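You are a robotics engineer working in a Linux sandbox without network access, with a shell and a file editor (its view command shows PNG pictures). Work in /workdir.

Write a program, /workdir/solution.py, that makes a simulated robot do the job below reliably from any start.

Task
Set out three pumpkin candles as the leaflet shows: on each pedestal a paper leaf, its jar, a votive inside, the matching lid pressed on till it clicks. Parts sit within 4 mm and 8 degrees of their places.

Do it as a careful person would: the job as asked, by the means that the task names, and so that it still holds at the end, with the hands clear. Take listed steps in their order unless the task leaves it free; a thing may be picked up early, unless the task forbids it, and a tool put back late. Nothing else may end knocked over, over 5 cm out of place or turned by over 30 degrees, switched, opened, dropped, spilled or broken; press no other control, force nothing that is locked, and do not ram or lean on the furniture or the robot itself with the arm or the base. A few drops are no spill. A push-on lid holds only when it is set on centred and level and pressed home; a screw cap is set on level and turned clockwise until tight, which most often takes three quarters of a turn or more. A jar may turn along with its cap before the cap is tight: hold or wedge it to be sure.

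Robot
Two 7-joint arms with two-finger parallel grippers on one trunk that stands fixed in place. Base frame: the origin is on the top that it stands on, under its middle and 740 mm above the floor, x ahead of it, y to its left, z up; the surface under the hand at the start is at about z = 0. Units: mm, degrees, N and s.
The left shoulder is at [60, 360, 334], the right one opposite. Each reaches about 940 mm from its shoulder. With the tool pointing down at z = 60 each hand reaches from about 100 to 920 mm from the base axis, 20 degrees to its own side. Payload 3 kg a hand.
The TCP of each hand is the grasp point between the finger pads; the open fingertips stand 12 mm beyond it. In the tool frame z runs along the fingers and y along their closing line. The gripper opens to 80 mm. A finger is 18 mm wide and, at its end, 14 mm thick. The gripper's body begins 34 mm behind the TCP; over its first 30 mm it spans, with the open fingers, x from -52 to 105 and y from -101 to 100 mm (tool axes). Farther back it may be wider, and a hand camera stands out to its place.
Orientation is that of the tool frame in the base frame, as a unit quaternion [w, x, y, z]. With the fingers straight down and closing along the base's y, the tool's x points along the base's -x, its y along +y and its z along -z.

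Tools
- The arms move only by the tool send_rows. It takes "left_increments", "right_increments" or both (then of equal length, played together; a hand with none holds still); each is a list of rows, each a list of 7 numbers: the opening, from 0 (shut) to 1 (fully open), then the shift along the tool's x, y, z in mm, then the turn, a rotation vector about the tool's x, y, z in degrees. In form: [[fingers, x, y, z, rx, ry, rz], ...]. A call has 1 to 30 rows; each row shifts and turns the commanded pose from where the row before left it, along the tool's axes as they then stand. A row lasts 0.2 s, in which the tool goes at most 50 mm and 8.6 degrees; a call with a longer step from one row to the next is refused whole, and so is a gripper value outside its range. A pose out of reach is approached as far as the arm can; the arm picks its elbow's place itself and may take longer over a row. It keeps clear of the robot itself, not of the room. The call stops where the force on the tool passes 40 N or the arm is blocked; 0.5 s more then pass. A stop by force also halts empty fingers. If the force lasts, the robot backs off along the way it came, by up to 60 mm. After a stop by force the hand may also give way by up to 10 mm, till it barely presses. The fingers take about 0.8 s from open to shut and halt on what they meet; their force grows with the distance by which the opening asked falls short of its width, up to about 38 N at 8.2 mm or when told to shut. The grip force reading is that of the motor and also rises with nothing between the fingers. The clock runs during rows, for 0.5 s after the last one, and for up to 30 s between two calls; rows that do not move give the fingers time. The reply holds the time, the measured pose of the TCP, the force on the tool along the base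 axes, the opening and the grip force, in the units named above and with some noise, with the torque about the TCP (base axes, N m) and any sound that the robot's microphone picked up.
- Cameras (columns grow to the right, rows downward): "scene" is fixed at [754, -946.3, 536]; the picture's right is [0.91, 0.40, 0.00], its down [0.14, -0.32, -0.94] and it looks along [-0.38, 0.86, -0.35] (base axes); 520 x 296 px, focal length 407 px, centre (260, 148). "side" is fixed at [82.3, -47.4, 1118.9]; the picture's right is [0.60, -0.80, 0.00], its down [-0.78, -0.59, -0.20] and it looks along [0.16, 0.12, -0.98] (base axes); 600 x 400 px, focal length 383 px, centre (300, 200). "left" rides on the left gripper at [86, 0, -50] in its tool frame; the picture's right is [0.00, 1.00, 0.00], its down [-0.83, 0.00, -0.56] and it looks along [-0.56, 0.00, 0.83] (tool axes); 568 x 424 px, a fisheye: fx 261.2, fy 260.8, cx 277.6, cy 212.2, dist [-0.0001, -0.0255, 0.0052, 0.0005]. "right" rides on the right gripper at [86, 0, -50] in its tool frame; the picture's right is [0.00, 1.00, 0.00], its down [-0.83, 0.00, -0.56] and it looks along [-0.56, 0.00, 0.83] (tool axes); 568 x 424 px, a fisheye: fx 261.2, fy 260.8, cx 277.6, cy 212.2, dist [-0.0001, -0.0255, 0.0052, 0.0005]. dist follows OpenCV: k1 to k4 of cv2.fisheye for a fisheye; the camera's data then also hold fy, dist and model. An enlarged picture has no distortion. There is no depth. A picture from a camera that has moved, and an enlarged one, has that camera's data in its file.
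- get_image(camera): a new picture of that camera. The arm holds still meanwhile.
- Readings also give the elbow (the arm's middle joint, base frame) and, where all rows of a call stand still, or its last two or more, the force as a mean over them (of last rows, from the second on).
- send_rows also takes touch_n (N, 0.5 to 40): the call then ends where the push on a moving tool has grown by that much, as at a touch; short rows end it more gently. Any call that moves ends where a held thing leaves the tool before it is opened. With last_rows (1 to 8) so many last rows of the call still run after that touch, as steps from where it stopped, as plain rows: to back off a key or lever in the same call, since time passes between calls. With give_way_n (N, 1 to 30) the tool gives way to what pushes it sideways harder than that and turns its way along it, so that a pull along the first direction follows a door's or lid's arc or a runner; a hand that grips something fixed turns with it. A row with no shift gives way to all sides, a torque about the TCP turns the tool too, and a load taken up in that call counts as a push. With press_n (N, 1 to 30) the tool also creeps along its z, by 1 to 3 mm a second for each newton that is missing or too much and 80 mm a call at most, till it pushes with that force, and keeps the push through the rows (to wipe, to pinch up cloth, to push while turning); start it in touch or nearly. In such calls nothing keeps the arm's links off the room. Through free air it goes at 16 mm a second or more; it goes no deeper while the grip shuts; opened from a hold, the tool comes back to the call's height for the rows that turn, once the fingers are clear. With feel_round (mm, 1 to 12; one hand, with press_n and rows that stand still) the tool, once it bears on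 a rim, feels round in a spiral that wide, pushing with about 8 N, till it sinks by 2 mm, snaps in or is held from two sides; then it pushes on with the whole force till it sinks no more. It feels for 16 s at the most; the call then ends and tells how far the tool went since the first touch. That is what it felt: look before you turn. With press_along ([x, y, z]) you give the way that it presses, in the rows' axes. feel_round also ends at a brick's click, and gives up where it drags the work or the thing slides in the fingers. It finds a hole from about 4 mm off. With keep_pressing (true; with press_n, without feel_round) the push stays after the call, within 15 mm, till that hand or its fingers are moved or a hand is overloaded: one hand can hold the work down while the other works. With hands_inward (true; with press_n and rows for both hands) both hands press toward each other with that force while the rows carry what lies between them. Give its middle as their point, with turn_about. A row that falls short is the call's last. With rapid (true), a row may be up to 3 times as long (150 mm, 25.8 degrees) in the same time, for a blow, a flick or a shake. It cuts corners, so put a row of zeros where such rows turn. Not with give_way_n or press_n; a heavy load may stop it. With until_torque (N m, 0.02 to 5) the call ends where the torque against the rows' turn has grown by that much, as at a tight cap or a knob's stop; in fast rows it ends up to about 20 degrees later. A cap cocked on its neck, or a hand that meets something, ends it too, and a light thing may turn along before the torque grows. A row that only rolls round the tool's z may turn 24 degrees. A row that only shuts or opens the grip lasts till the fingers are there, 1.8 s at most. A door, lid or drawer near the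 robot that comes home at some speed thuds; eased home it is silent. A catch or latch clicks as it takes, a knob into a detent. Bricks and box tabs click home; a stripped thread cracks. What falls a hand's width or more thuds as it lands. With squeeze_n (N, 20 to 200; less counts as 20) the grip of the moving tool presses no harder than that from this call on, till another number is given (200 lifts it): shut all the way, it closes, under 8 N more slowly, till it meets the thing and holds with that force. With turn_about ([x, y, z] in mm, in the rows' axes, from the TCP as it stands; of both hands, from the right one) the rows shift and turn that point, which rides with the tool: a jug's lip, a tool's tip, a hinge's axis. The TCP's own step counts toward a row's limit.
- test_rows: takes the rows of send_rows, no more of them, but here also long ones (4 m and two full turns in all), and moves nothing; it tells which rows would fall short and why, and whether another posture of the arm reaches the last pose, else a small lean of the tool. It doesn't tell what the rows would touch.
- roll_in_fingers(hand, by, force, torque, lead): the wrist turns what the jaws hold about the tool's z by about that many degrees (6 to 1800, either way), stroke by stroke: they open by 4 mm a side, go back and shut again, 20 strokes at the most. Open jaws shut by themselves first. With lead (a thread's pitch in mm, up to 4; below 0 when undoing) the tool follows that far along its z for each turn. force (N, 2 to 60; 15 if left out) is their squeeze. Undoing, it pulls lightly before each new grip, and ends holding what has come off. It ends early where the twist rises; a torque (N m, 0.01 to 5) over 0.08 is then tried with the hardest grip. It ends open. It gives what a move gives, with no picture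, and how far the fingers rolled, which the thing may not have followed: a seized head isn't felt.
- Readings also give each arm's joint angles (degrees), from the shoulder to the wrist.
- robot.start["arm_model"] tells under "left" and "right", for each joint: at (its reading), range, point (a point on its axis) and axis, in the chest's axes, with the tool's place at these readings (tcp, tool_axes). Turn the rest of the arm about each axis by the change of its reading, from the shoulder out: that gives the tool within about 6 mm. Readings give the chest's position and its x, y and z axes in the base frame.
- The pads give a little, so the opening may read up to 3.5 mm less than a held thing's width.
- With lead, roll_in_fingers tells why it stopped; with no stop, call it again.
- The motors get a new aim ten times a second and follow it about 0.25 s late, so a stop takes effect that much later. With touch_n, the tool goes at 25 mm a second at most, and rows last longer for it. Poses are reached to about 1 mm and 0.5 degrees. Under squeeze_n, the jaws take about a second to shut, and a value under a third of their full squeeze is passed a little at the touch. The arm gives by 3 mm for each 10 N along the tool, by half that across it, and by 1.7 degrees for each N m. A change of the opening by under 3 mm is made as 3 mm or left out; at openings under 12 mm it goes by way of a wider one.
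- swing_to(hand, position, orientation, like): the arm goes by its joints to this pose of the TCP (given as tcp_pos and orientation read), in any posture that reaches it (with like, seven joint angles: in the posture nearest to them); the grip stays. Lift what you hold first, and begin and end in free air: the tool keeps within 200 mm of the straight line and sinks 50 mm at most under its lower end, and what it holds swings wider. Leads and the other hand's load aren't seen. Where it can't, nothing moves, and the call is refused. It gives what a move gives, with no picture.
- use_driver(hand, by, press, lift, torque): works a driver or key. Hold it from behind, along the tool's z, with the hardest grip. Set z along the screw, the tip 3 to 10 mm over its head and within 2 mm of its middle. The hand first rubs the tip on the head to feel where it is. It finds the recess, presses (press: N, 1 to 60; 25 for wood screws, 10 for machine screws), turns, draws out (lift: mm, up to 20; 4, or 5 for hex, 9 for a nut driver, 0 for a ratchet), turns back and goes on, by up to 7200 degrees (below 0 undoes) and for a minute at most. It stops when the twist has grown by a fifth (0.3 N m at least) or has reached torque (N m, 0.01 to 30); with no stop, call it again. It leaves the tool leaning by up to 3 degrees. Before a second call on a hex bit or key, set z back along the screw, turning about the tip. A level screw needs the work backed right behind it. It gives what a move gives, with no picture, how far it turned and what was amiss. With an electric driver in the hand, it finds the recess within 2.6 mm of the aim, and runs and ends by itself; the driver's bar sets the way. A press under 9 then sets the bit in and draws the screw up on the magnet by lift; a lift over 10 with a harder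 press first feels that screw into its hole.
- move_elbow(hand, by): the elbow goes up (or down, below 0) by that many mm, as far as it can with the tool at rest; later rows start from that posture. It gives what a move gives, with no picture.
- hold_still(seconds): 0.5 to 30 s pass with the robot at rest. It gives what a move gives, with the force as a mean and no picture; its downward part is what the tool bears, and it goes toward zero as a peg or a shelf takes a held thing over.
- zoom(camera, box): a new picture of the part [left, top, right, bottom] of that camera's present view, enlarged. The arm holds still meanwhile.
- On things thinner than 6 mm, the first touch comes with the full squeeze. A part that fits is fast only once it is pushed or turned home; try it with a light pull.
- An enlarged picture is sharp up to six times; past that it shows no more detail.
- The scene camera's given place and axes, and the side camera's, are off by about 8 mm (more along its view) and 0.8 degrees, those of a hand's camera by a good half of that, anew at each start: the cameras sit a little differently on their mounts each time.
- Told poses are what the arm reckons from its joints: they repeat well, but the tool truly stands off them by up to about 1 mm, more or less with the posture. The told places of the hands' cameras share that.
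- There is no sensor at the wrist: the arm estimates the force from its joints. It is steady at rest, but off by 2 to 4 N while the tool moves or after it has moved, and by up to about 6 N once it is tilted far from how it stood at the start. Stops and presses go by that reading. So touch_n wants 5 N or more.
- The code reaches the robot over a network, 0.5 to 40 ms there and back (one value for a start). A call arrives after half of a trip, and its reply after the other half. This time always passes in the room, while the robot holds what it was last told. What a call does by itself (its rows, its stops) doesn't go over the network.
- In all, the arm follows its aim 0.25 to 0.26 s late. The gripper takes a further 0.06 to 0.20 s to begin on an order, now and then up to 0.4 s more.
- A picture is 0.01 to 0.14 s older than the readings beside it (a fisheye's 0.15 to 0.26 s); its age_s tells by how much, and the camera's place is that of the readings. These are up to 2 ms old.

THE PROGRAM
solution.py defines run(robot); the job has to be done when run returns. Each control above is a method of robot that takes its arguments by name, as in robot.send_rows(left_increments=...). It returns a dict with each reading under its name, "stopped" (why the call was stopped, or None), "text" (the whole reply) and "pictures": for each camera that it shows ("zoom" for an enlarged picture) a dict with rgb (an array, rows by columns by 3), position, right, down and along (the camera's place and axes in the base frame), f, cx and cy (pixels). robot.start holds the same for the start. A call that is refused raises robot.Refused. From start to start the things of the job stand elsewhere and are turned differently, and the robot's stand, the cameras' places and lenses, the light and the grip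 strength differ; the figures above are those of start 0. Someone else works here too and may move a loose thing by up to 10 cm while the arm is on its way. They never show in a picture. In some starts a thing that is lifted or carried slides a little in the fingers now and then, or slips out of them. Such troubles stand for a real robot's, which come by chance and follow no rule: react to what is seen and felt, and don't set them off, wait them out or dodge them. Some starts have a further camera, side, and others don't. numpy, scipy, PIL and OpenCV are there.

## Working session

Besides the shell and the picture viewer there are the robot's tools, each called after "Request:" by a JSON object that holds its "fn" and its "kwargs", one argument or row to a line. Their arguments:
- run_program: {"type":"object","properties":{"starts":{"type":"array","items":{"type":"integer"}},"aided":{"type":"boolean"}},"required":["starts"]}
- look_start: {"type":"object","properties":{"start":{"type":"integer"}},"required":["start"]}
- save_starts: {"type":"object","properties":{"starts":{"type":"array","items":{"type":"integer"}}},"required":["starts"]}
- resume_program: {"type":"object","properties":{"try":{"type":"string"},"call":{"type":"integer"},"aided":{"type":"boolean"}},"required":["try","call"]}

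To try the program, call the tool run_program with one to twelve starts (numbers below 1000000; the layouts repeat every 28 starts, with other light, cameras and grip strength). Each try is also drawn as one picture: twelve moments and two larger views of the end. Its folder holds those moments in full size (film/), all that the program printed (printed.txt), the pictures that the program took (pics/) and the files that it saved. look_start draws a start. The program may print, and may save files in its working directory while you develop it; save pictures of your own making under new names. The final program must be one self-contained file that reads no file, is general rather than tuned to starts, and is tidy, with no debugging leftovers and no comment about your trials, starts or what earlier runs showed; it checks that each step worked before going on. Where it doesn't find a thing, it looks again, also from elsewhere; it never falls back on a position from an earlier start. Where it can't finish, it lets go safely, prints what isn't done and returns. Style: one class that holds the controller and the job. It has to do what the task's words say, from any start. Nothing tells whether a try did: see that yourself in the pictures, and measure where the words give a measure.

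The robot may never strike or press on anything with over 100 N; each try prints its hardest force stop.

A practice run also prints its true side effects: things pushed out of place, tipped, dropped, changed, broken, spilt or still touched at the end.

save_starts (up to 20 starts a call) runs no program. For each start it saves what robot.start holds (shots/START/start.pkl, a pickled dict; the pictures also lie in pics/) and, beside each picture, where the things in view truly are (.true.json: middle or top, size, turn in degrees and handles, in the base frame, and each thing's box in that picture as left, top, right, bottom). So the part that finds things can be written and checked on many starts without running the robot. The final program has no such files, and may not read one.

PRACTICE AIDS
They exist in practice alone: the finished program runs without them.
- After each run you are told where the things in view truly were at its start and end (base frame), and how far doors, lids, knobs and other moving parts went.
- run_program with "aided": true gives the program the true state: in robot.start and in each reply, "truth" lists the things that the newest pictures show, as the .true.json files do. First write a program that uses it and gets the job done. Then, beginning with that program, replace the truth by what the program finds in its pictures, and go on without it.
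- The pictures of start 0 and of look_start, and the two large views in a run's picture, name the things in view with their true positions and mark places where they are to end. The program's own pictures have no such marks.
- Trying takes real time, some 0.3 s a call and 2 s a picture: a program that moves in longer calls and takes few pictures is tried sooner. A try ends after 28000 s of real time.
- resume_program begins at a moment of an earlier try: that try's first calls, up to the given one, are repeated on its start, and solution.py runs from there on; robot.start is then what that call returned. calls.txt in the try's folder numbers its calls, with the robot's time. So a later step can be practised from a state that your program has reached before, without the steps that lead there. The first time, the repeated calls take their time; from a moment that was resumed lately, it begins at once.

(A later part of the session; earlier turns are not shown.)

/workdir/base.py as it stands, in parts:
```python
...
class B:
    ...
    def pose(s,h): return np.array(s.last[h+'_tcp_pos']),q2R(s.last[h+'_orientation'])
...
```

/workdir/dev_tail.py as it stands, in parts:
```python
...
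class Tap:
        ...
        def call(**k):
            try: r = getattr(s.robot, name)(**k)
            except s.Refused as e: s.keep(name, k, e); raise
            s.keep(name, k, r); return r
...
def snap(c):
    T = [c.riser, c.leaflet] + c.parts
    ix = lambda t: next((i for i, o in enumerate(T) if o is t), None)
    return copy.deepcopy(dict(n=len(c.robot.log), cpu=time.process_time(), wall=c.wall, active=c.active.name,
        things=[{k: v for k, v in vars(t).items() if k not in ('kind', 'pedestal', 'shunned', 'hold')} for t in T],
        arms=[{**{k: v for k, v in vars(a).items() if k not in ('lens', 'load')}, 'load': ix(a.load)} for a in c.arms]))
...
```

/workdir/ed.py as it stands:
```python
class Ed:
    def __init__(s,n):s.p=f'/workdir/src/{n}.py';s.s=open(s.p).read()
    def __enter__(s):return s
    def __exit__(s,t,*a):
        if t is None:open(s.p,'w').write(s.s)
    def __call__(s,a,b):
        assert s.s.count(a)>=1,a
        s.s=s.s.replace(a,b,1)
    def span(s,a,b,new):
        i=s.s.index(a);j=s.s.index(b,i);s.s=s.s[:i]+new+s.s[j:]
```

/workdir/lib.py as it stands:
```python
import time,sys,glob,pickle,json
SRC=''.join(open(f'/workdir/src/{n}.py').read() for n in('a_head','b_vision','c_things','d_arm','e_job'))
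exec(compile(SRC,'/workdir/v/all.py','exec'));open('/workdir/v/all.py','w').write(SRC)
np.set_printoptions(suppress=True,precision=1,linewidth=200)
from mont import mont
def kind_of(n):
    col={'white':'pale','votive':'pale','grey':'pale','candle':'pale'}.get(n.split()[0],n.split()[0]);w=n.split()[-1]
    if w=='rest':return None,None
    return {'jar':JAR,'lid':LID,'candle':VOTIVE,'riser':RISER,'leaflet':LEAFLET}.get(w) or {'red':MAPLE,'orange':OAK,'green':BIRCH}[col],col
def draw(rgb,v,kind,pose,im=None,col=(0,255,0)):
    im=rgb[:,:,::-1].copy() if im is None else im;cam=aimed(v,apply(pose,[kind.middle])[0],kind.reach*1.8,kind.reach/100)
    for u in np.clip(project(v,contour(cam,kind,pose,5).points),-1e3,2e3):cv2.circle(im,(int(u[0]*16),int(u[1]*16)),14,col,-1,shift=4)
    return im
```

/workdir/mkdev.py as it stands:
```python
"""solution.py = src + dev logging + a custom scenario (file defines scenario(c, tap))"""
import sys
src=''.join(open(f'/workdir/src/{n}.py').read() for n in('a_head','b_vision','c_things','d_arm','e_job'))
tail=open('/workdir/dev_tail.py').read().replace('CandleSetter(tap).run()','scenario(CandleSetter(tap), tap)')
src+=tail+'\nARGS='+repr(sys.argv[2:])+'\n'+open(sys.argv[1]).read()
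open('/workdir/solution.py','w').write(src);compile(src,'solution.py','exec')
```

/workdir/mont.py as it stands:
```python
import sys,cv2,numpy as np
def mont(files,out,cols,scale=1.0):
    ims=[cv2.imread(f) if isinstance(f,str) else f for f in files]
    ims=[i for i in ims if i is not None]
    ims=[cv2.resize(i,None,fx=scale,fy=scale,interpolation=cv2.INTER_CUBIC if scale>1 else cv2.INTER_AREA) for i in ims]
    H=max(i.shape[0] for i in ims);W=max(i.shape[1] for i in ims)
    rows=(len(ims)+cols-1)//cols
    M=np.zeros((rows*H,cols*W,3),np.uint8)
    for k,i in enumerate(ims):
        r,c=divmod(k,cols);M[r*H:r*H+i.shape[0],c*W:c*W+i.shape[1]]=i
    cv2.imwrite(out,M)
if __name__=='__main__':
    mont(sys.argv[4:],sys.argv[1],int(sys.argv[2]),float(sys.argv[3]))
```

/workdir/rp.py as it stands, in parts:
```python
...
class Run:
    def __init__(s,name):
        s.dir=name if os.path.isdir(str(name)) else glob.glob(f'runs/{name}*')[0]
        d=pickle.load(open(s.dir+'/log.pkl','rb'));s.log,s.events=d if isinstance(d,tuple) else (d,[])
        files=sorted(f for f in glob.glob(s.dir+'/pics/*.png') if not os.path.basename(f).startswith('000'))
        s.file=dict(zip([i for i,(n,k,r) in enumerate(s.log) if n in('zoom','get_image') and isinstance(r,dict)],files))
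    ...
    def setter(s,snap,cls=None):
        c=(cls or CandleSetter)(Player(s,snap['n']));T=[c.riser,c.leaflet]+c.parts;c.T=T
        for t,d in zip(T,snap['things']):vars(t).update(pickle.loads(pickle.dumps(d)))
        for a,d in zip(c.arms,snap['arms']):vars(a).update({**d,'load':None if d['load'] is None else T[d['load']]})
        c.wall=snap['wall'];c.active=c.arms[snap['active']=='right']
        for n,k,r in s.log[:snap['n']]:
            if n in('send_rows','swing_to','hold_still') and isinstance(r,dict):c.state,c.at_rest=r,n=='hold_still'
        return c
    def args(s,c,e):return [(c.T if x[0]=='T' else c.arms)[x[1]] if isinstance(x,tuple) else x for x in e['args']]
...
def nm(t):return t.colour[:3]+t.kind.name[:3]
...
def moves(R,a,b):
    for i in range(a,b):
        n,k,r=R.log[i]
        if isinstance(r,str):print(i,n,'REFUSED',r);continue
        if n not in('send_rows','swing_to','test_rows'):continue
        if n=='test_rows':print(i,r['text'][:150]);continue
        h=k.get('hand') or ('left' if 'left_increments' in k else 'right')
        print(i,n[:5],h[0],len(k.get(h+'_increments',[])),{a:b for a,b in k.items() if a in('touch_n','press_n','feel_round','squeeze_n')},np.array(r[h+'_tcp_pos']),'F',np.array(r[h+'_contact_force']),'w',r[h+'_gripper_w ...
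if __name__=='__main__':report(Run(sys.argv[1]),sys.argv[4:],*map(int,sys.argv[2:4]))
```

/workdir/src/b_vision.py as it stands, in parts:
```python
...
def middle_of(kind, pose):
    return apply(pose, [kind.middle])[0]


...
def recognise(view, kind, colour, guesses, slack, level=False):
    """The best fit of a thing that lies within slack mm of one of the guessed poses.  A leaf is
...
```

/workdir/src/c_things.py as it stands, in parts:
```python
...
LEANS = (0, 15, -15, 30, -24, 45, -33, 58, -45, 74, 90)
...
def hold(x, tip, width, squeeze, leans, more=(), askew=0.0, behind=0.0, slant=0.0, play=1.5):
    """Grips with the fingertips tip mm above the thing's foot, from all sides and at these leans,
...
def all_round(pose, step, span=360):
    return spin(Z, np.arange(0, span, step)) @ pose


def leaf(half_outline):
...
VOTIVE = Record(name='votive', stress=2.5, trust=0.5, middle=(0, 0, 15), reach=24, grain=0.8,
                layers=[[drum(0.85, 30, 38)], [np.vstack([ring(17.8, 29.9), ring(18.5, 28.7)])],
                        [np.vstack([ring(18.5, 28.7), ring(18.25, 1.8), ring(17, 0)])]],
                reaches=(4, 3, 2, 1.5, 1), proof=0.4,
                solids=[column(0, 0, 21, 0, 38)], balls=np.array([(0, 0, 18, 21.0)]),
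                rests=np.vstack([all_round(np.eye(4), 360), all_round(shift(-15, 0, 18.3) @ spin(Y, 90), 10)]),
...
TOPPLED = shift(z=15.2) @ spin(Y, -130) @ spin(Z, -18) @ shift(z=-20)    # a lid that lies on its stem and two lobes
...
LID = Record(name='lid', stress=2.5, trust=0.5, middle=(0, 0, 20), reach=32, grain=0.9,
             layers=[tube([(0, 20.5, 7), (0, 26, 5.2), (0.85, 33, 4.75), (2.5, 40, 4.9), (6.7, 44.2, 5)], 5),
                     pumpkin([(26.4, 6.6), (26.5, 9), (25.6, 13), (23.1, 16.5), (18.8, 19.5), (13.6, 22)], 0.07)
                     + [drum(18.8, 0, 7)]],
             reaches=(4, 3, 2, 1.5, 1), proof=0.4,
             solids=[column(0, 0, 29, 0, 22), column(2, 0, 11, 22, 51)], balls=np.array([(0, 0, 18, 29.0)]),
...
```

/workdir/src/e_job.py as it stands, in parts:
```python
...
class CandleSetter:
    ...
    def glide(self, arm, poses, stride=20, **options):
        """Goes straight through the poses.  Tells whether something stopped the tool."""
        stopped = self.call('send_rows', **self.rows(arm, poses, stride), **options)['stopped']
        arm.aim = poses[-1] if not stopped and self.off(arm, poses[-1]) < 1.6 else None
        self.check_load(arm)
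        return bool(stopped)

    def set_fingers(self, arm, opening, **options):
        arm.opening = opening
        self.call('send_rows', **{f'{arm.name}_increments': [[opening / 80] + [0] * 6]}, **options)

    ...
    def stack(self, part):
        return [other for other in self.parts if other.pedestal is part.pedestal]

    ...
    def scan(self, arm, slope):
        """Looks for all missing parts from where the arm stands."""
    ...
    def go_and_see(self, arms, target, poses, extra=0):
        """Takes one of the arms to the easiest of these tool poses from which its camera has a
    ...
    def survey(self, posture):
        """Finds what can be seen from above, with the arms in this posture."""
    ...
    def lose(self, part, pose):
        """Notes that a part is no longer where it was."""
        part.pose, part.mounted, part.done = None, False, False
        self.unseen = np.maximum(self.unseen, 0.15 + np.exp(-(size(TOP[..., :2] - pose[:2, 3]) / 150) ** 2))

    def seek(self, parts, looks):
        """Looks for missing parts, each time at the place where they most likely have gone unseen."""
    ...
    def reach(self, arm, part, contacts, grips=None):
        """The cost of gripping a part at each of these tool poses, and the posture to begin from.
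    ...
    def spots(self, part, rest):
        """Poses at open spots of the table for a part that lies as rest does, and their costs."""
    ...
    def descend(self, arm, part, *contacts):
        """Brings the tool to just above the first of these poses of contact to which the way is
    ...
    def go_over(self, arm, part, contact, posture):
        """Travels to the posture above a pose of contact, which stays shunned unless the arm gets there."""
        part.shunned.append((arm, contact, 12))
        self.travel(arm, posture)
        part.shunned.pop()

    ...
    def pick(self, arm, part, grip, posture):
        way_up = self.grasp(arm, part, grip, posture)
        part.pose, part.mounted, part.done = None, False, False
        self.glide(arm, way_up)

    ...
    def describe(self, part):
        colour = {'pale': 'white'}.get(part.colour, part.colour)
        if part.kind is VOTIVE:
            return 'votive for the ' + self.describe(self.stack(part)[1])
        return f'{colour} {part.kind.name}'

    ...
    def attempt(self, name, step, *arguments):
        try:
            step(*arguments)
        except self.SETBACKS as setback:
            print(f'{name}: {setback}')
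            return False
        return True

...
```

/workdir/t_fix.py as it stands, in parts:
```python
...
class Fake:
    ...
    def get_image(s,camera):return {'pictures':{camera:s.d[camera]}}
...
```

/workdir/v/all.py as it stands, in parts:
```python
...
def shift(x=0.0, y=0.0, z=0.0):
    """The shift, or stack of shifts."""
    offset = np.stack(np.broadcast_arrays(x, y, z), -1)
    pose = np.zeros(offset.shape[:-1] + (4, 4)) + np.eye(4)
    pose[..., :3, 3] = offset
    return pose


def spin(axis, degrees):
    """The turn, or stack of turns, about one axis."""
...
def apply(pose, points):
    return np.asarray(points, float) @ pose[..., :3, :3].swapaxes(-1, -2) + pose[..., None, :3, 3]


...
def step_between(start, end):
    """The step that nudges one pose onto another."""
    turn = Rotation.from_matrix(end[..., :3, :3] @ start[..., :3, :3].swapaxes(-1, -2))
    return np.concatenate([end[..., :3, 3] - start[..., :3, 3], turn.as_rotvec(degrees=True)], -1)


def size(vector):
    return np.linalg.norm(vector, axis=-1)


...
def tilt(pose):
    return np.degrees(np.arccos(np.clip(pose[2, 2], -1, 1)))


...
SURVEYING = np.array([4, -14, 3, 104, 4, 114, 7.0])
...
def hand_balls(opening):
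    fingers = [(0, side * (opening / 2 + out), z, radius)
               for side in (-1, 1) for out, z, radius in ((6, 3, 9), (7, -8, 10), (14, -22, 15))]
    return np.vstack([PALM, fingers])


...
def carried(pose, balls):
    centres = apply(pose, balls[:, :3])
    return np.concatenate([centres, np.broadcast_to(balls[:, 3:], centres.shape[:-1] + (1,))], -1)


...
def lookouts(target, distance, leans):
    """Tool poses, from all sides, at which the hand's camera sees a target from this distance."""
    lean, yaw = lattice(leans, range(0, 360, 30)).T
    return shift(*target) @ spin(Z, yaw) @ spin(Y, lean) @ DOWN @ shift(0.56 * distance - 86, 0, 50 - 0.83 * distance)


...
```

```bash
cd /workdir && cat runs/036_start1316/printed.txt; cat runs/033_start1269/printed.txt; cat runs/035_start1269/printed.txt; ls runs/033_start1269 runs/035_start1269; cat x_lid.py | head -60; cat t_lid3.py
```

```text
dropped white lid 84 ([-5417.0, -8477.0, -60734.0], 77)
 seen [452. 365.  13.] 132 ([-5417.0, -8477.0, -60734.0], 77)
right: no grip reaches it
 seen [538. 424.  14.] 133 ([-5417.0, -8477.0, -60734.0], 77)
right: the white lid is not where it was
not found
topple: the fingers did not close on it
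 seen [473.  -9.  20.] 0 ([427.0, -57.0, 25.0], 0)
dropped blue lid 39 ([-7390.0, -8518.0, -60735.0], 79)
not found
red leaf: it is not held as it should be
red leaf: it is not held as it should be
red leaf: the hand met something on its way down
red leaf: the hand met something on its way down
red leaf: the hand met something on its way down
red leaf: the hand met something on its way down
orange jar: it slipped out of the fingers
white lid: it slipped out of the fingers
white lid: it slipped out of the fingers
white lid: it was not found
white lid: it was not found
white lid: it was not found
white lid: it was not found
white lid: it was not found
white lid: it was not found
white lid: it was not found
white lid: it was not found
white lid: it was not found
white lid: it was not found
white lid: it was not found
white lid: it was not found
white lid: it was not found
white lid: it was not found
white lid: it was not found
white lid: it was not found
white lid: it was not found
Not done: white lid
Traceback (most recent call last):
  File "solution.py", line 1742, in run
    scenario(CandleSetter(tap), tap)
             ~~~~~~~~~~~~^^^^^
  File "solution.py", line 850, in __init__
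    self.arms = [Record(name=name, sign=sign, lens=make_view(robot.start['pictures'][name]),
                                                             ~~~~~~~~~~~~~~~~~~~~~~~^^^^^^
KeyError: 'left'

runs/033_start1269:
calls.txt
film
film.png
pics
printed.txt
solution.py

runs/035_start1269:
calls.txt
film
film.png
log.pkl
printed.txt
solution.py
def _run(self):
    self.survey(SURVEYING)
    lids=[p for p in self.parts if p.kind is LID and p.pose is not None];k=0
    for lean in (0,45):
      for yaw in (36,72,90,126,306):
        for stem in (12,17,22):
            a=np.radians(lean)
            R=spin(Y,stem)@spin(Z,yaw)@spin(Y,lean)@DOWN
            z=24.5+12*abs(R[2,2])+9*abs(R[2,0])
            grip=shift(1.6,0,z)@R
            ch=[]
            for p in lids:
                for arm in self.arms:
                    c,b=self.reach(arm,p,(p.pose@grip)[None],grip[None]);ch.append((c[0]+3*(arm is not self.active),b[0],arm,p))
            c,b,arm,p=min(ch,key=lambda t:t[0])
            if np.isinf(c):print('skip',lean,yaw,stem);continue
            try:
                up=self.grasp(arm,p,grip,b);P0=p.pose
                self.glide(arm,up[:1])
                self.call('hold_still',seconds=.5)
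                P=self.tool(arm)@inv(arm.grip)
                self.measure_grip(arm);M=self.tool(arm)@inv(arm.grip)
                r=self.robot.log[-1][2]
                t=min((t for t in r['truth'] if 'lid' in t['name']),key=lambda t:size(np.array(t['centre'])-P[:3,3]))
                d=inv(P)[:3,:3]@(np.array(t['centre'])-apply(P,[(0,0,25)])[0]);dy=(t['yaw']-heading(P)+180)%360-180
                print(f"l{lean} y{yaw} s{stem} w{self.width(arm):.1f} tw {dy:.1f} ti {t['tilt']:.0f} d {d.round(1)} m {step_between(np.eye(4),inv(P)@M).round(0)}")
                self.glide(arm,[shift(z=7)@P0@grip]);self.glide(arm,[shift(z=-2)@P0@grip],2,touch_n=6)
                self.let_go(arm,P0,up)
            except RuntimeError as x:
                print(lean,yaw,stem,x);arm.load=None
                if p.pose is None:self.seek([p],2)
CandleSetter.run=_run
from lib import *
np.set_printoptions(precision=2)
S=pickle.load(open('/tmp/S.pkl','rb'))
for col in('orange','blue','pale'):
    A=[np.r_[np.percentile(px[m[0][-1]>0][:,:2]-table,(20,50,80),axis=0).T.ravel(),d[:2]] for n,cam,px,cover,m,d,table in S if col in n];print(col,np.mean(A,0),np.std(A,0))
def test(f):
    out=[];mar=[]
    for n,cam,px,cover,m,d,table in S:
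        s=np.array(f(px[...,:2]-table,px,cover,m,d));mar.append((s[0]-s[1:].max())/m[0][-1].sum())
        if s.argmax():out.append(n)
    return len(out),out[:5],np.sort(mar)[:5]
for g in((0,.1),(0.02,.25),(.05,.35)):
  for w in(0,.3,.6):
    def f(ch,px,cover,m,d):
        a,b=size(ch-g),size(ch-d[:2]);gold=np.clip((b-a)/size(d[:2]-g),-1,1)*cover*(ch[...,1]>np.minimum(d[1],0)-.1)
        gold=np.where(cover,np.clip((b-a)/size(d[:2]-g),-1,1),0)
        odd=(np.minimum(size((px-np.median(px[cover],0))*CONTRAST),1)-.45)*cover
        return [(gold*t[-1]).sum()+w*(odd*np.max(t,0)).sum() for t in m]
    print(g,w,test(f))
print()
for name in('A','B','C'):
  for w in(0,.3,.6,1):
    def f(ch,px,cover,m,d):
        u=px-np.median(px[cover],0);odd=np.minimum(size(u*CONTRAST),1)-.45
        gold=(np.abs(ch[...,0]-.14)<.17)&(ch[...,1]>.12)
        if name=='B':gold=1/(1+(size((ch-(.13,.36))/(.16,.28)))**4)
        if name=='C':gold=np.clip(1.5-size((ch-(.13,.38))/(.16,.28)),0,1)
        glint=blurred(u[...,2]>.3,1.5)>.1
        return [((gold-.3)*t[-1]).sum()+w*(odd*cover*~glint*np.max(t,0)).sum() for t in m]
    print(name,w,test(f))
```

```bash
cd /workdir && for r in 033_start1124 033_start1211 033_start1269 034_start1240 034_start1269; do echo == $r; cat runs/$r/printed.txt; done; grep -c . runs/033_start1269/calls.txt; grep -l "slipped" runs/*/printed.txt
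```

```text
== 033_start1124
white jar: no grip reaches it
white jar: it slipped out of the fingers
All three candles are set out.
== 033_start1211
votive for the blue jar: it slipped out of the fingers
votive for the blue jar: it slipped out of the fingers
All three candles are set out.
== 033_start1269
red leaf: it is not held as it should be
red leaf: it is not held as it should be
red leaf: the hand met something on its way down
red leaf: the hand met something on its way down
red leaf: the hand met something on its way down
red leaf: the hand met something on its way down
orange jar: it slipped out of the fingers
white lid: it slipped out of the fingers
white lid: it slipped out of the fingers
white lid: it was not found
white lid: it was not found
white lid: it was not found
white lid: it was not found
white lid: it was not found
white lid: it was not found
white lid: it was not found
white lid: it was not found
white lid: it was not found
white lid: it was not found
white lid: it was not found
white lid: it was not found
white lid: it was not found
white lid: it was not found
white lid: it was not found
white lid: it was not found
white lid: it was not found
Not done: white lid
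== 034_start1240
white lid: the fingers did not close on it
white lid: the white lid is not where it was
All three candles are set out.
== 034_start1269
votive for the blue jar: it slipped out of the fingers
white jar: it sits 3.2 mm and 1 degrees off
All three candles are set out.
903
runs/013_start60/printed.txt
runs/014_start103/printed.txt
runs/015_start47/printed.txt
runs/025_start162/printed.txt
runs/026_start168/printed.txt
runs/027_start193/printed.txt
runs/027_start194/printed.txt
runs/029_start205/printed.txt
runs/029_start206/printed.txt
runs/029_start213/printed.txt
runs/030_start246/printed.txt
runs/030_start251/printed.txt
runs/033_start1124/printed.txt
runs/033_start1211/printed.txt
runs/033_start1269/printed.txt
runs/034_start1269/printed.txt
```

```bash
cd /workdir && cat > t_slips.py <<'E'
from rp import *
for d in sorted(glob.glob('runs/*')):
    if not os.path.exists(d+'/log.pkl') or not os.path.exists(d+'/printed.txt') or 'slipped' not in open(d+'/printed.txt').read(): continue
    try: R=Run(d)
    except Exception as x: print(d,repr(x)); continue
    for e in R.events:
        if e['name'] in('pick','place') and 'slipped' in e.get('error',''):
            i=e['after']['n']-1; n,k,r=R.log[i]; h=k.get('hand') or ('left' if 'left_increments' in k else 'right')
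            a=e['before']['arms'][h=='right']; ix=a['load'] if e['name']=='place' else e['args'][1][1]
            prev=next(R.log[j][2] for j in range(i-1,0,-1) if isinstance(R.log[j][2],dict) and h+'_tcp_pos' in R.log[j][2])
            nxt=e['after']['things']
            print(d[5:],e['name'],['-','-','leaf','jar','votive','lid'][(ix-2)//3+2],i,n,np.array(prev[h+'_tcp_pos']),np.array(r[h+'_tcp_pos']),str(r['stopped'])[:50],r.get('heard'))
E
python t_slips.py
```

```text
013_start60 pick lid 433 send_rows [453.3  37.4  38.2] [461.1  31.  105.7] stopped in row 4 (left hand): the held thing left  None
014_start103 pick leaf 348 send_rows [ 539.9 -221.8   26.2] [ 543.8 -207.3  113.2] stopped in row 6 (right hand): the held thing left None
015_start47 pick votive 389 send_rows [414.4 -53.4  31. ] [413.9 -53.2 108.7] stopped in row 6 (right hand): the held thing left None
015_start47 pick lid 557 send_rows [ 344.4 -118.3   39.2] [363.4 -98.8 116.9] stopped in row 6 (right hand): the held thing left None
025_start162 place votive 284 swing_to [476.7  64.9  88. ] [476.1  64.9 138.5] None None
026_start168 pick jar 211 send_rows [374.4 421.3  33.5] [388.3 425.7 120.2] stopped in row 5 (left hand): the held thing left  None
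027_start193 pick jar 149 send_rows [188.5 306.5  35.1] [201.2 296.5  99.4] stopped in row 4 (right hand): the held thing left None
027_start193 pick votive 293 send_rows [538.7 -96.6  31.7] [538.3 -97.3  94. ] stopped in row 5 (right hand): the held thing left None
027_start193 pick votive 351 send_rows [ 615.8 -112.8   32.8] [ 610.  -118.8   94. ] stopped in row 5 (right hand): the held thing left None
027_start194 pick lid 371 send_rows [ 392.9 -112.9   36.6] [ 393.  -113.3  126.8] stopped in row 6 (right hand): the held thing left None
029_start205 pick lid 385 send_rows [289.8 -66.   36.7] [289.  -65.6 101.8] stopped in row 5 (left hand): the held thing left  None
029_start206 pick votive 378 send_rows [ 451.1 -400.1   33.1] [ 460.9 -395.8  105.1] stopped in row 5 (right hand): the held thing left None
029_start213 pick votive 248 send_rows [ 396.4 -194.9   34.1] [ 393.  -200.3   90.5] stopped in row 4 (left hand): the held thing left  None
030_start246 pick votive 260 send_rows [ 365.8 -377.3   33.1] [ 381.  -378.1  120.6] stopped in row 6 (right hand): the held thing left None
030_start251 pick lid 412 send_rows [ 333.8 -131.    36.4] [ 333.4 -131.7   98.5] stopped in row 5 (right hand): the held thing left None
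034_start1269 pick votive 305 send_rows [419.   56.2  33.2] [407.6  62.6 114.4] stopped in row 5 (right hand): the held thing left None
```

```bash
cd /workdir && cat > t_fp.py <<'E'
from rp import *
import builtins
R=Run('036_start1316')
orig=recognise
import lib
for e in R.events:
    if e['name']=='scan' and any(b['pose'] is None and a['pose'] is not None and tilt(a['pose'])>90 for a,b in zip(e['after']['things'],e['before']['things'])):
        c=R.setter(e['before']);a=R.args(c,e);ims=[]
        def rec(view,kind,colour,g,s,level=False):
            f=orig(view,kind,colour,g,s,level);print(kind.name,colour,middle_of(kind,f.pose),round(tilt(f.pose)),round(f.quality,2),round(f.shown,2),round(f.evidence))
            if kind is LID: ims.append(draw(c.robot.last['rgb'],view,kind,f.pose))
            return f
        lib.recognise=rec; c.scan(*a); print()
        mont(ims,f'v/fp{e["after"]["n"]}.png',4); print(f'v/fp{e["after"]["n"]}.png')
E
python t_fp.py; ls -t v | head -20
```

```text
jar pale [455.5 386.7  28. ] 87 0.43 1.0 30
votive pale [440.  369.5  17. ] 97 0.44 1.0 21
lid pale [452.1 364.9  12.9] 132 0.52 1.0 63

v/fp108.png
jar pale [544.7 450.6  27.6] 88 0.46 0.39 16
votive pale [540.  442.3  20.4] 82 0.59 0.29 12
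lid pale [537.7 423.6  14.3] 133 0.62 0.66 49

v/fp153.png
fp153.png
fp108.png
all.py
slip1.png
a.png
show.png
grip2.pkl
scan.txt
stem0.pkl
stem1.pkl
rel1.pkl
rel0.pkl
o1.txt
o2.txt
birch.npy
stalk34.png
stalk82.png
stalk26.png
edges.png
post.png
```

View /workdir/v/fp108.png

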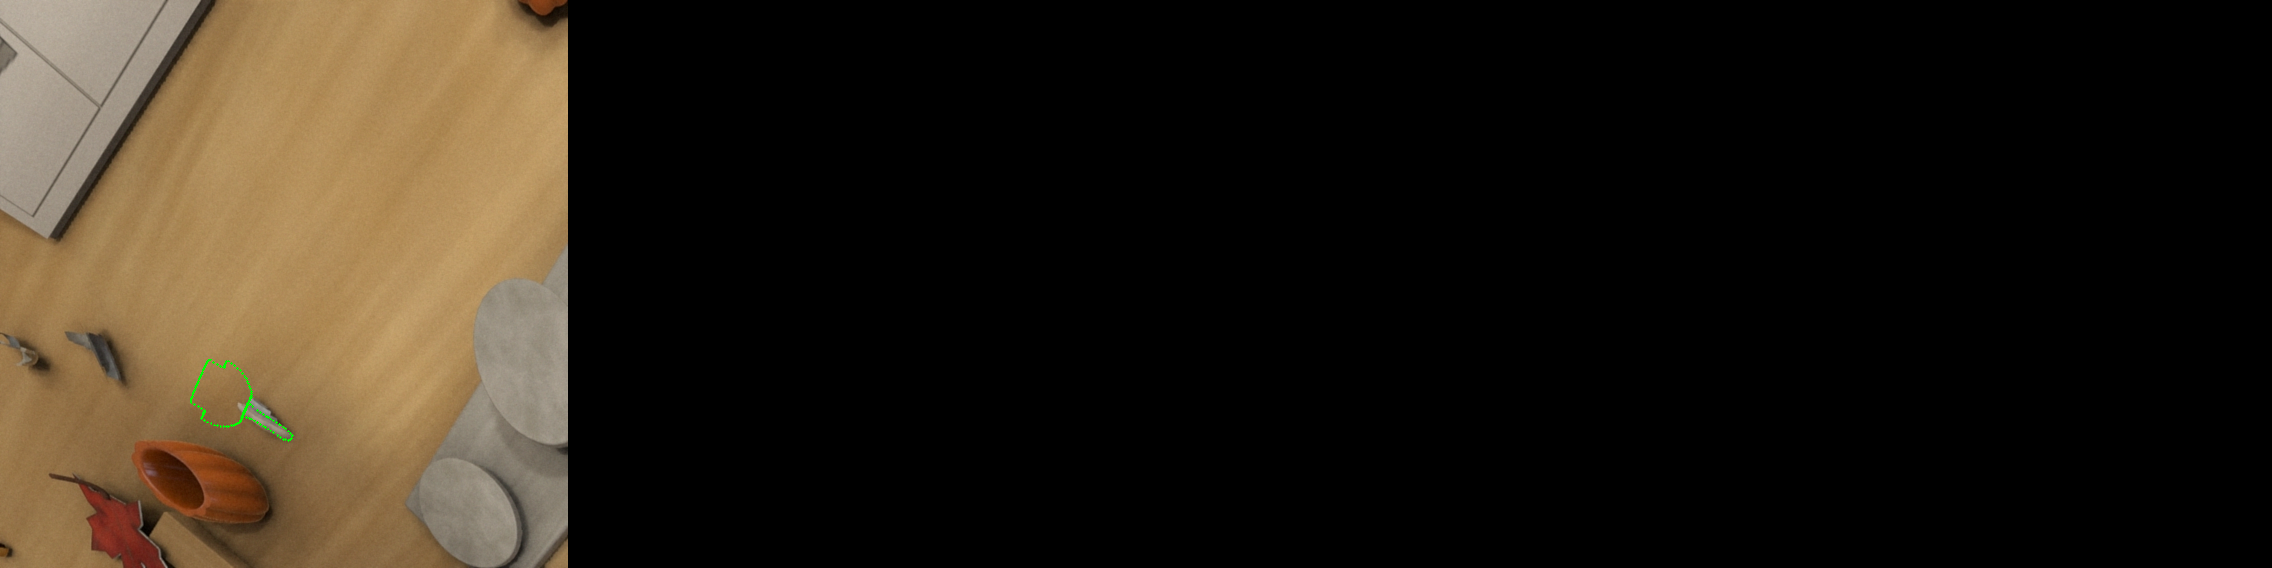

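View /workdir/v/fp153.png

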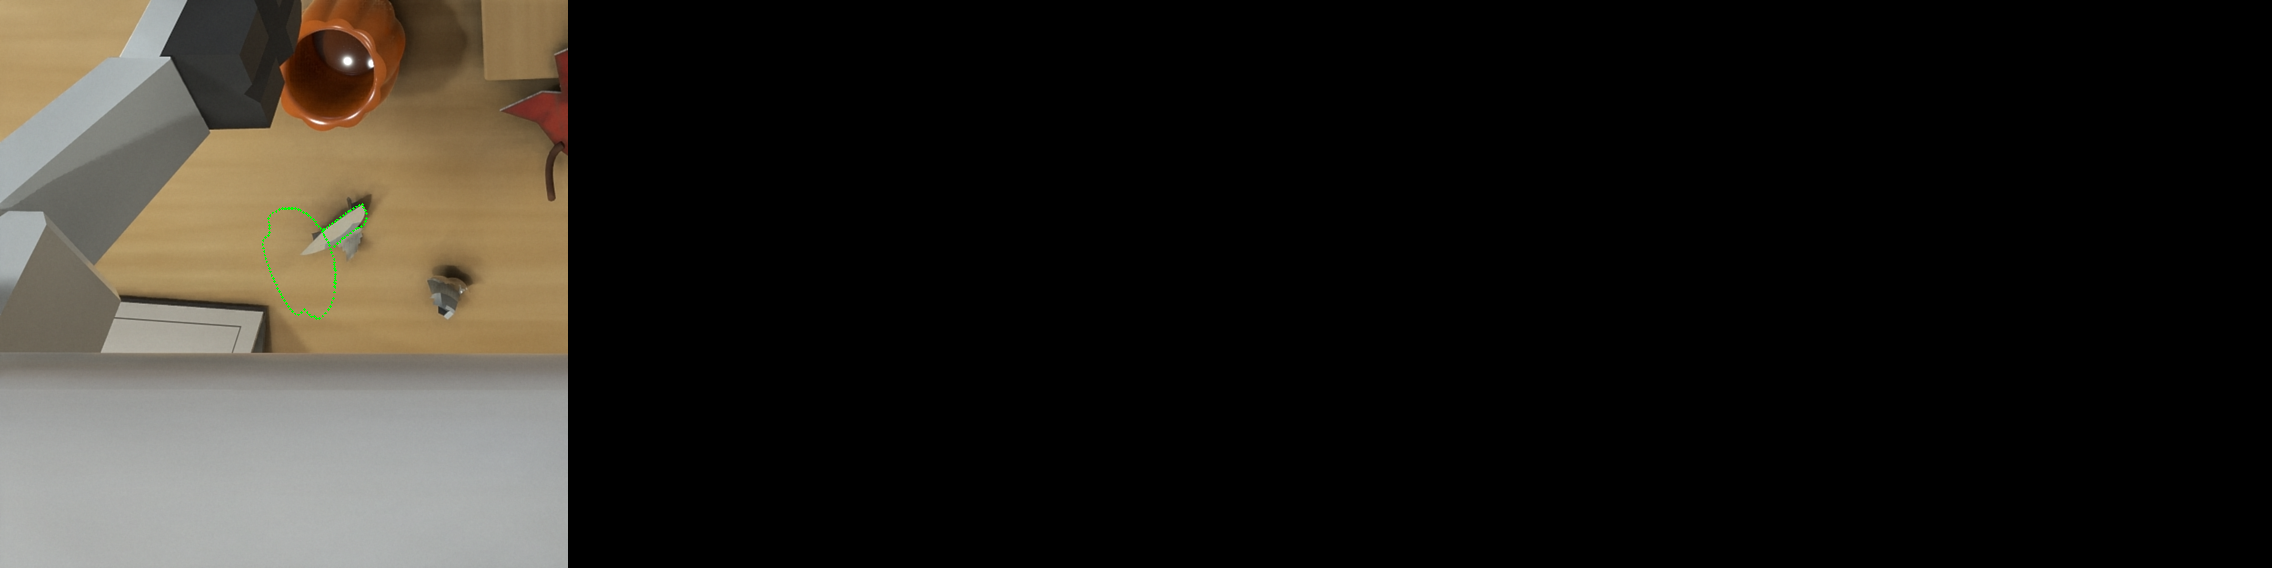

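```bash
cd /workdir && cat t_scan.py; cat t_ev.py
```

```text
"""replay scans: quality and colour share of every candidate, against the truth"""
from rp import *
import lib
rec=lib.recognise;OUT=[]
def share(view,colour,f):
    mask=filled(view,[polygon(view,p,f.pose) for p in sum(f.kind.layers,[])])*view.open
    return (colour_map(view,colour)*mask).sum()/(mask.sum()+1)
for d in sorted(sum((glob.glob(f'runs/{a}*') for a in sys.argv[1:]),[])):
    R=Run(d)
    for e in R.events:
        if e['name']!='scan':continue
        for t,(b,a) in enumerate(zip(e['before']['things'],e['after']['things'])):
            if b['pose'] is None and a['pose'] is not None:
                c=R.setter(e['after']);p=c.T[t];arm=c.arms[e['args'][0][1]];best=None
                for i in range(e['before']['n'],e['after']['n']):
                    if i in R.file:
                        pic=next(iter(R.reply(i)['pictures'].values()));v=make_view(pic,arm.mount,arm.table)
                        u=size(project(v,p.pose[:3,3]+[0,0,20])-np.array(v.shape[::-1])/2)/v.shape[0]+(v.dist is not None)
                        if best is None or u<best[0]:best=(u,v)
                v=best[1];s={k:share(v,k,p) for k in('red','green','blue','orange','pale','wood')}
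                print(d[5:],nm(p),f"{s[p.colour]:.2f}",max((round(float(x),2),k) for k,x in s.items() if k!=p.colour))
from rp import *
R=Run(sys.argv[1]);pat=sys.argv[2]
for e in R.events:
    if e['name'] in('pick','place','drag','nudge') and pat in e.get('error',''):
        a,b=e['before']['n'],e['after']['n'];print('##',e['name'],a,b,e['error']);report(R,None,a,b);moves(R,max(a,b-9),b)
```

```bash
cd /workdir && cat > t_regr.py <<'E'
"""all zooms of logged scans: does any toppled-lid guess win where it should not?"""
from rp import *
import lib
orig=lib.recognise
UP=all_round(np.eye(4),12);TP=all_round(TOPPLED,10)
for d in sorted(sum((glob.glob(f'runs/{a}*') for a in sys.argv[1:]),[])):
    R=Run(d);n=0
    for e in R.events:
        if e['name']!='scan' or 'error' in e:continue
        c=R.setter(e['before'])
        for p in c.parts:p.hold=p.kind.hold
        a=R.args(c,e)
        def rec(view,kind,colour,g,s,level=False):
            global n
            f=orig(view,kind,colour,g,s,level)
            if kind is LID:
                n+=1
                if tilt(f.pose)>60 and f.quality>0.4:print('  ',d[5:],e['after']['n'],colour,middle_of(kind,f.pose),round(tilt(f.pose)),round(f.quality,2),round(f.shown,2),round(f.evidence),flush=True)
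            return f
        lib.recognise=rec
        try:c.scan(*a)
        except Exception as x:print('  err',repr(x));continue
        for t,b in zip(c.T,e['after']['things']):
            if (t.pose is None)!=(b['pose'] is None) or t.pose is not None and size(step_between(t.pose,b['pose'])[:3])>3:print('DIFF',d[5:],e['after']['n'],nm(t),None if t.pose is None else (t.pose[:3,3],tilt(t.pose)),None if b['pose'] is None else b['pose'][:3,3],flush=True)
    print(d[5:],n,flush=True)
E
(timeout 560 python t_regr.py 030 > v/r1.txt 2>&1 &  timeout 560 python t_regr.py 032 034 > v/r2.txt 2>&1; wait); cat v/r1.txt v/r2.txt
```

```text
   030_start234 36 blue [127.4 -54.6  21.1] 117 0.65 1.0 53
   030_start234 36 pale [ 172.5 -346.4   16.4] 128 0.54 1.0 34
   030_start234 36 pale [ 173.  -160.5   14.2] 123 0.41 1.0 15
030_start234 10
   030_start244 32 pale [190.5  57.9  15.3] 128 0.4 1.0 13
   030_start244 51 pale [122.  169.9  18.4] 129 0.63 1.0 47
030_start244 10
   030_start246 33 blue [ 96.8 113.6  12.7] 133 0.6 1.0 43
   030_start246 33 pale [ 199.6 -139.6   13.1] 129 0.53 1.0 42
   030_start246 33 pale [465.1  62.9  15.5] 129 0.42 1.0 19
   030_start246 265 pale [ 389.8 -389.7    9.6] 125 0.42 1.0 16
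030_start246 11
   030_start247 33 blue [ 134.6 -143.5   21.9] 127 0.72 1.0 62
   030_start247 33 pale [468.1 -15.1  18.3] 127 0.63 1.0 47
030_start247 10
   030_start248 34 blue [436.4 204.8  14.3] 129 0.58 1.0 40
   030_start248 53 pale [154.3 260.7  13.8] 131 0.57 1.0 40
030_start248 13
   030_start251 35 orange [146.4 185.6  13.7] 131 0.59 1.0 42
   030_start251 35 pale [ 204.  -167.6   13.5] 130 0.59 1.0 39
030_start251 11
   032_start262 36 pale [ 529.5 -381.2   19. ] 128 0.48 1.0 32
   032_start262 36 pale [ 174.3 -160.8   16.2] 123 0.5 1.0 37
032_start262 10
   032_start274 33 blue [ 95.1 110.5  18.7] 127 0.63 1.0 49
   032_start274 33 pale [461.5  60.6  16.6] 128 0.44 1.0 21
   032_start274 33 pale [ 200.9 -142.    15.1] 129 0.49 1.0 35
   032_start274 33 pale [ 359.1 -369.6   14.2] 129 0.41 1.0 13
032_start274 10
   032_start279 36 orange [165.5 171.1  18.6] 122 0.69 1.0 56
   032_start279 36 pale [ 206.8 -166.    13.9] 130 0.6 1.0 43
   032_start279 36 pale [220.3  50.3  14.8] 128 0.41 1.0 14
   032_start279 299 pale [ 546.6 -337.6   15.5] 122 0.4 1.0 12
032_start279 11
   032_start290 36 blue [127.7 -53.   19.2] 119 0.66 1.0 53
   032_start290 36 pale [ 172.  -346.4   15.9] 129 0.49 1.0 26
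   032_start290 36 pale [ 528.5 -382.6   16.8] 128 0.44 1.0 22
   032_start290 36 pale [ 173.9 -159.9   14.9] 124 0.43 1.0 20
032_start290 10
   032_start318 36 blue [128.3 -52.3  19.5] 119 0.67 1.0 55
   032_start318 36 pale [ 174.  -158.8   15.1] 122 0.42 1.0 16
032_start318 10
   034_start1240 34 orange [157.3 169.1  18.3] 125 0.66 1.0 52
   034_start1240 34 pale [498.2 222.2  15.5] 128 0.52 1.0 29
   034_start1240 34 pale [ 124.  -177.    13.2] 129 0.45 1.0 25
034_start1240 11
   034_start1269 51 orange [172.  712.   16.3] 124 0.51 1.0 42
   034_start1269 51 pale [258.3 464.3  14.8] 129 0.54 1.0 32
034_start1269 11
```

```bash
cd /workdir && python - <<'E'
from ed import Ed
with Ed('c_things') as r:
    r("rests=np.vstack([all_round(np.eye(4), 12), all_round(TOPPLED, 10)]), turns","rests=all_round(np.eye(4), 12), turns")
with Ed('e_job') as r:
    r("""hold=stack[level][0].hold, pose=None, mounted=False, done=False, staged=False,
                             tries=0, misses=0, daring=0, shunned=[])""","""hold=stack[level][0].hold, rests=stack[level][0].rests, pose=None, mounted=False,
                             done=False, staged=False, tries=0, misses=0, daring=0, shunned=[])""")
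    r("kinds = {id(part.kind): part.kind for part in alike}.values()","unlike = {id(part.kind): part for part in alike}.values()")
    r("found = max((recognise(close, kind, colour, shift(*spot[:2]) @ kind.rests, 26) for kind in kinds),","found = max((recognise(close, one.kind, colour, shift(*spot[:2]) @ one.rests, 26) for one in unlike),")
    r('''        """Notes that a part is no longer where it was."""
        part.pose, part.mounted, part.done = None, False, False
''','''        """Notes that a part is no longer where it was.  A lid may then have toppled, too."""
        part.pose, part.mounted, part.done = None, False, False
        if part.kind is LID:
            part.rests = np.vstack([LID.rests, all_round(TOPPLED, 10)])
''')
E
sed -i "s/'shunned', 'hold')/'shunned', 'hold', 'rests')/" dev_tail.py
cat > s_drop.py <<'E'
def true_of(c, tap, part, near):
    r = tap.get_image(camera=c.active.name); w = {'pale': 'white'}.get(part.colour, part.colour)
    T = [t for t in r['truth'] if (t['name'].startswith(w) and t['name'].endswith(part.kind.name)) or (part.kind is VOTIVE and 'votive' in t['name'])]
    return min(T, key=lambda t: size(np.array(t['centre']) - near), default=None)
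def topple(c, tap, part, rng, turn):
    c.seek([part], 4); G = part.kind.hold.sets[0]
    pts = np.vstack(sum(part.kind.layers, []))
    S, _ = c.spots(part, np.eye(4)); S = S[rng.choice(len(S), 900)]
    P = S @ spin(Y, rng.uniform(*turn, 900)) @ spin(Z, rng.uniform(0, 360, 900)) @ shift(z=-20)
    P = shift(z=1 - apply(P, pts)[..., 2].min(-1)) @ P
    ch = []
    for arm in c.arms:
        ks = np.flatnonzero((G.stance == 7) | (G.stance == 5) | (G.stance == 9))
        t, b = c.reach(arm, part, part.pose @ G.grips[ks], G.grips[ks])
        for j in np.argsort(t + 0.3 * G.cost[ks] - 3 * (G.stance[ks] > 5))[:4]:
            if np.isfinite(t[j]):
                g = G.grips[ks[j]]; l = c.reach(arm, part, P @ g, g)[0].min(); ch.append((t[j] + l + rng.uniform(0, 2), arm, g, b[j]))
    cost, arm, g, b = min(ch, key=lambda x: x[0])
    if np.isinf(cost): raise RuntimeError('cannot topple')
    c.pick(arm, part, g, b)
    cost, begin = c.reach(arm, part, P @ arm.grip, arm.grip); k = cost.argmin()
    c.go_over(arm, part, P[k] @ arm.grip, begin[k])
    contact, up = c.descend(arm, part, P[k] @ arm.grip)
    c.glide(arm, [contact], 2, touch_n=6)
    arm.load = None; c.set_fingers(arm, 80); c.call('hold_still', seconds=1); c.glide(arm, up)
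    mid = P[k][:3, 3] * [1, 1, 0] + [0, 0, 15]
    c.go_and_see(c.arms, mid, lookouts(mid, 300, (20,))); t = true_of(c, tap, part, mid)
    print('laid', c.describe(part), round(tilt(P[k])), t and (t['centre'], t['tilt']))
    c.lose(part, shift(*mid))
def scenario(c, tap):
    rng = np.random.default_rng(int(abs(tap.start['left_tcp_pos'][0]) * 10))
    c.survey(SURVEYING); c.seek(c.parts, 10)
    c.raised = [leaf.pose[:3, 3] for leaf in c.parts[:3] if leaf.pose is not None]
    level = int(ARGS[0])
    for part in c.parts[3 * level:3 * level + 3]:
        if not c.attempt('topple', topple, c, tap, part, rng, (100, 120)):
            if c.active.load: c.attempt('down', c.put_down, c.active, None)
            continue
        for n in range(6):
            if not c.attempt('seek', c.seek, [part], 4) or part.pose is None: print('not found'); break
            t = true_of(c, tap, part, part.pose[:3, 3])
            print(' seen', middle_of(part.kind, part.pose).round(), round(tilt(part.pose)), t and (t['centre'], t['tilt']))
            if tilt(part.pose) < 20: break
            c.attempt('right', c.advance, part, True)
            if c.active.load: c.attempt('down', c.put_down, c.active, None)
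E
python mkdev.py s_drop.py 3
```

```text
(no output)
```

Request:
{"fn": "run_program", "kwargs": {
  "starts": [1302,1307,1316],
  "aided": true
}}

```text
start 1302: the program ran to its end; ended at 65 s after 55 calls; force stops 0; side effects: none; picture: runs/037_start1302/film.png
truly, at the start (base frame, mm): grey candle riser middle [347.0, 95.0, 38.0], turned -91.0 degrees; red maple paper leaf middle [583.0, 434.0, 27.0], turned -135.0 degrees; white pumpkin jar middle [135.0, 11.0, 24.0], turned 164.0 degrees; votive candle middle [400.0, -216.0, 19.0], turned 36.0 degrees; orange oak paper leaf middle [195.0, 260.0, 14.0], turned -119.0 degrees; blue pumpkin jar middle [472.0, 0.0, 24.0], turned -134.0 degrees; votive candle middle [177.0, -202.0, 19.0], turned 56.0 degrees; green birch paper leaf middle [415.0, 426.0, 30.0], turned -102.0 degrees; orange pumpkin jar middle [233.0, -78.0, 24.0], turned -60.0 degrees; votive candle middle [236.0, 114.0, 19.0], turned 104.0 degrees; white jar lid middle [77.0, -97.0, 25.0], turned 178.0 degrees; blue jar lid middle [390.0, -333.0, 25.0], turned -97.0 degrees; orange jar lid middle [389.0, -142.0, 25.0], turned 104.0 degrees; candle leaflet middle [667.0, 54.0, 133.0], turned -94.0 degrees
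truly, at the end (base frame, mm): grey candle riser middle [347.0, 95.0, 38.0], turned -91.0 degrees; red maple paper leaf middle [583.0, 434.0, 27.0], turned -135.0 degrees; white pumpkin jar middle [135.0, 11.0, 24.0], turned 164.0 degrees; votive candle middle [400.0, -216.0, 19.0], turned 36.0 degrees; orange oak paper leaf middle [195.0, 260.0, 14.0], turned -119.0 degrees; blue pumpkin jar middle [472.0, 0.0, 24.0], turned -134.0 degrees; votive candle middle [177.0, -202.0, 19.0], turned 56.0 degrees; green birch paper leaf middle [415.0, 426.0, 30.0], turned -102.0 degrees; orange pumpkin jar middle [233.0, -78.0, 24.0], turned -60.0 degrees; votive candle middle [236.0, 114.0, 19.0], turned 104.0 degrees; white jar lid middle [77.0, -97.0, 25.0], turned 178.0 degrees; blue jar lid middle [390.0, -333.0, 25.0], turned -97.0 degrees; orange jar lid middle [389.0, -142.0, 25.0], turned 104.0 degrees
topple: cannot topple
topple: cannot topple
topple: cannot topple

start 1307: the program ran to its end; ended at 65 s after 54 calls; force stops 0; side effects: none; picture: runs/037_start1307/film.png
truly, at the start (base frame, mm): grey candle riser middle [217.0, 241.0, 38.0], turned -87.0 degrees; red maple paper leaf middle [517.0, 612.0, 24.0], turned 145.0 degrees; white pumpkin jar middle [132.0, -129.0, 24.0], turned 64.0 degrees; votive candle middle [416.0, -189.0, 19.0], turned -120.0 degrees; orange oak paper leaf middle [106.0, 518.0, 22.0], turned -9.0 degrees; blue pumpkin jar middle [364.0, 301.0, 24.0], turned 113.0 degrees; votive candle middle [415.0, -53.0, 19.0], turned 84.0 degrees; green birch paper leaf middle [319.0, 584.0, 26.0], turned 96.0 degrees; orange pumpkin jar middle [63.0, 208.0, 24.0], turned 177.0 degrees; votive candle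 middle [79.0, 50.0, 19.0], turned -99.0 degrees; white jar lid middle [333.0, -86.0, 25.0], turned 55.0 degrees; blue jar lid middle [179.0, -234.0, 25.0], turned 137.0 degrees; orange jar lid middle [360.0, 77.0, 25.0], turned 40.0 degrees; candle leaflet middle [556.0, 217.0, 133.0], turned -89.0 degrees; leaf rest middle [329.0, 539.0, 8.0], turned -80.0 degrees
truly, at the end (base frame, mm): grey candle riser middle [217.0, 241.0, 38.0], turned -87.0 degrees; red maple paper leaf middle [517.0, 612.0, 24.0], turned 145.0 degrees; white pumpkin jar middle [132.0, -129.0, 24.0], turned 64.0 degrees; votive candle middle [416.0, -189.0, 19.0], turned -120.0 degrees; orange oak paper leaf middle [106.0, 518.0, 22.0], turned -9.0 degrees; blue pumpkin jar middle [364.0, 301.0, 24.0], turned 113.0 degrees; votive candle middle [415.0, -53.0, 19.0], turned 84.0 degrees; green birch paper leaf middle [319.0, 584.0, 26.0], turned 96.0 degrees; orange pumpkin jar middle [63.0, 208.0, 24.0], turned 177.0 degrees; votive candle middle [79.0, 50.0, 19.0], turned -99.0 degrees; white jar lid middle [333.0, -86.0, 25.0], turned 55.0 degrees; blue jar lid middle [179.0, -234.0, 25.0], turned 137.0 degrees; orange jar lid middle [360.0, 77.0, 25.0], turned 40.0 degrees
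topple: cannot topple
topple: cannot topple
topple: cannot topple

start 1316: the program ran to its end; ended at 63 s after 52 calls; force stops 0; side effects: none; picture: runs/037_start1316/film.png
truly, at the start (base frame, mm): grey candle riser middle [307.0, 115.0, 38.0], turned -82.0 degrees; red maple paper leaf middle [457.0, 587.0, 25.0], turned 130.0 degrees; white pumpkin jar middle [160.0, 246.0, 24.0], turned 56.0 degrees; votive candle middle [123.0, 124.0, 19.0], turned 7.0 degrees; orange oak paper leaf middle [89.0, 584.0, 23.0], turned 135.0 degrees; blue pumpkin jar middle [526.0, -145.0, 24.0], turned 133.0 degrees; votive candle middle [156.0, -117.0, 19.0], turned -82.0 degrees; green birch paper leaf middle [210.0, 399.0, 14.0], turned -90.0 degrees; orange pumpkin jar middle [431.0, 440.0, 24.0], turned 61.0 degrees; votive candle middle [296.0, -121.0, 19.0], turned 30.0 degrees; white jar lid middle [491.0, 211.0, 25.0], turned 132.0 degrees; blue jar lid middle [628.0, -141.0, 25.0], turned 16.0 degrees; orange jar lid middle [473.0, -10.0, 25.0], turned 5.0 degrees; candle leaflet middle [660.0, 176.0, 133.0], turned -94.0 degrees
truly, at the end (base frame, mm): grey candle riser middle [307.0, 115.0, 38.0], turned -82.0 degrees; red maple paper leaf middle [457.0, 587.0, 25.0], turned 130.0 degrees; white pumpkin jar middle [160.0, 246.0, 24.0], turned 56.0 degrees; votive candle middle [123.0, 124.0, 19.0], turned 7.0 degrees; orange oak paper leaf middle [89.0, 584.0, 23.0], turned 135.0 degrees; blue pumpkin jar middle [526.0, -145.0, 24.0], turned 133.0 degrees; votive candle middle [156.0, -117.0, 19.0], turned -82.0 degrees; green birch paper leaf middle [210.0, 399.0, 14.0], turned -90.0 degrees; orange pumpkin jar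 middle [431.0, 440.0, 24.0], turned 61.0 degrees; votive candle middle [296.0, -121.0, 19.0], turned 30.0 degrees; white jar lid middle [491.0, 211.0, 25.0], turned 132.0 degrees; blue jar lid middle [628.0, -141.0, 25.0], turned 16.0 degrees; orange jar lid middle [473.0, -10.0, 25.0], turned 5.0 degrees
topple: cannot topple
topple: cannot topple
topple: cannot topple
```

```bash
cd /workdir && cat > t_lab.py <<'E'
from rp import *
G=LID.hold.sets[0];pts=np.vstack(sum(LID.layers,[]));rng=np.random.default_rng(0)
for st in (5,7,9):
  for T in (80,90,100,110):
    g=G.grips[(G.stance==st)&(G.yaw==0)][0]
    P=spin(Y,T)@spin(Z,np.arange(0,360,10))@shift(z=-20);P=shift(z=-apply(P,pts)[...,2].min(-1))@P
    b=carried(P@g,hand_balls(37));low=(b[...,2]-b[...,3]).min(-1);k=low.argmax()
    print(LEANS[st],T,k*10,low[k].round(1),round(180-tilt((P@g)[k])))
E
python t_lab.py
```

```text
45 80 150 5.0 43
45 90 150 -16.5 52
45 100 220 -36.7 66
45 110 140 -58.3 75
58 80 180 22.7 22
58 90 180 3.5 32
58 100 180 -19.6 42
58 110 180 -42.4 52
74 80 180 22.2 6
74 90 180 17.6 16
74 100 180 8.9 26
74 110 180 -14.2 36
```

```bash
cd /workdir && sed -i 's/(100, 120)/(84, 91)/; s/(G.stance == 7) | (G.stance == 5) | (G.stance == 9)/(G.stance == 7) | (G.stance == 9)/; s/\[:4\]:/[:8]:/' s_drop.py && python mkdev.py s_drop.py 3
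```

```text
(no output)
```

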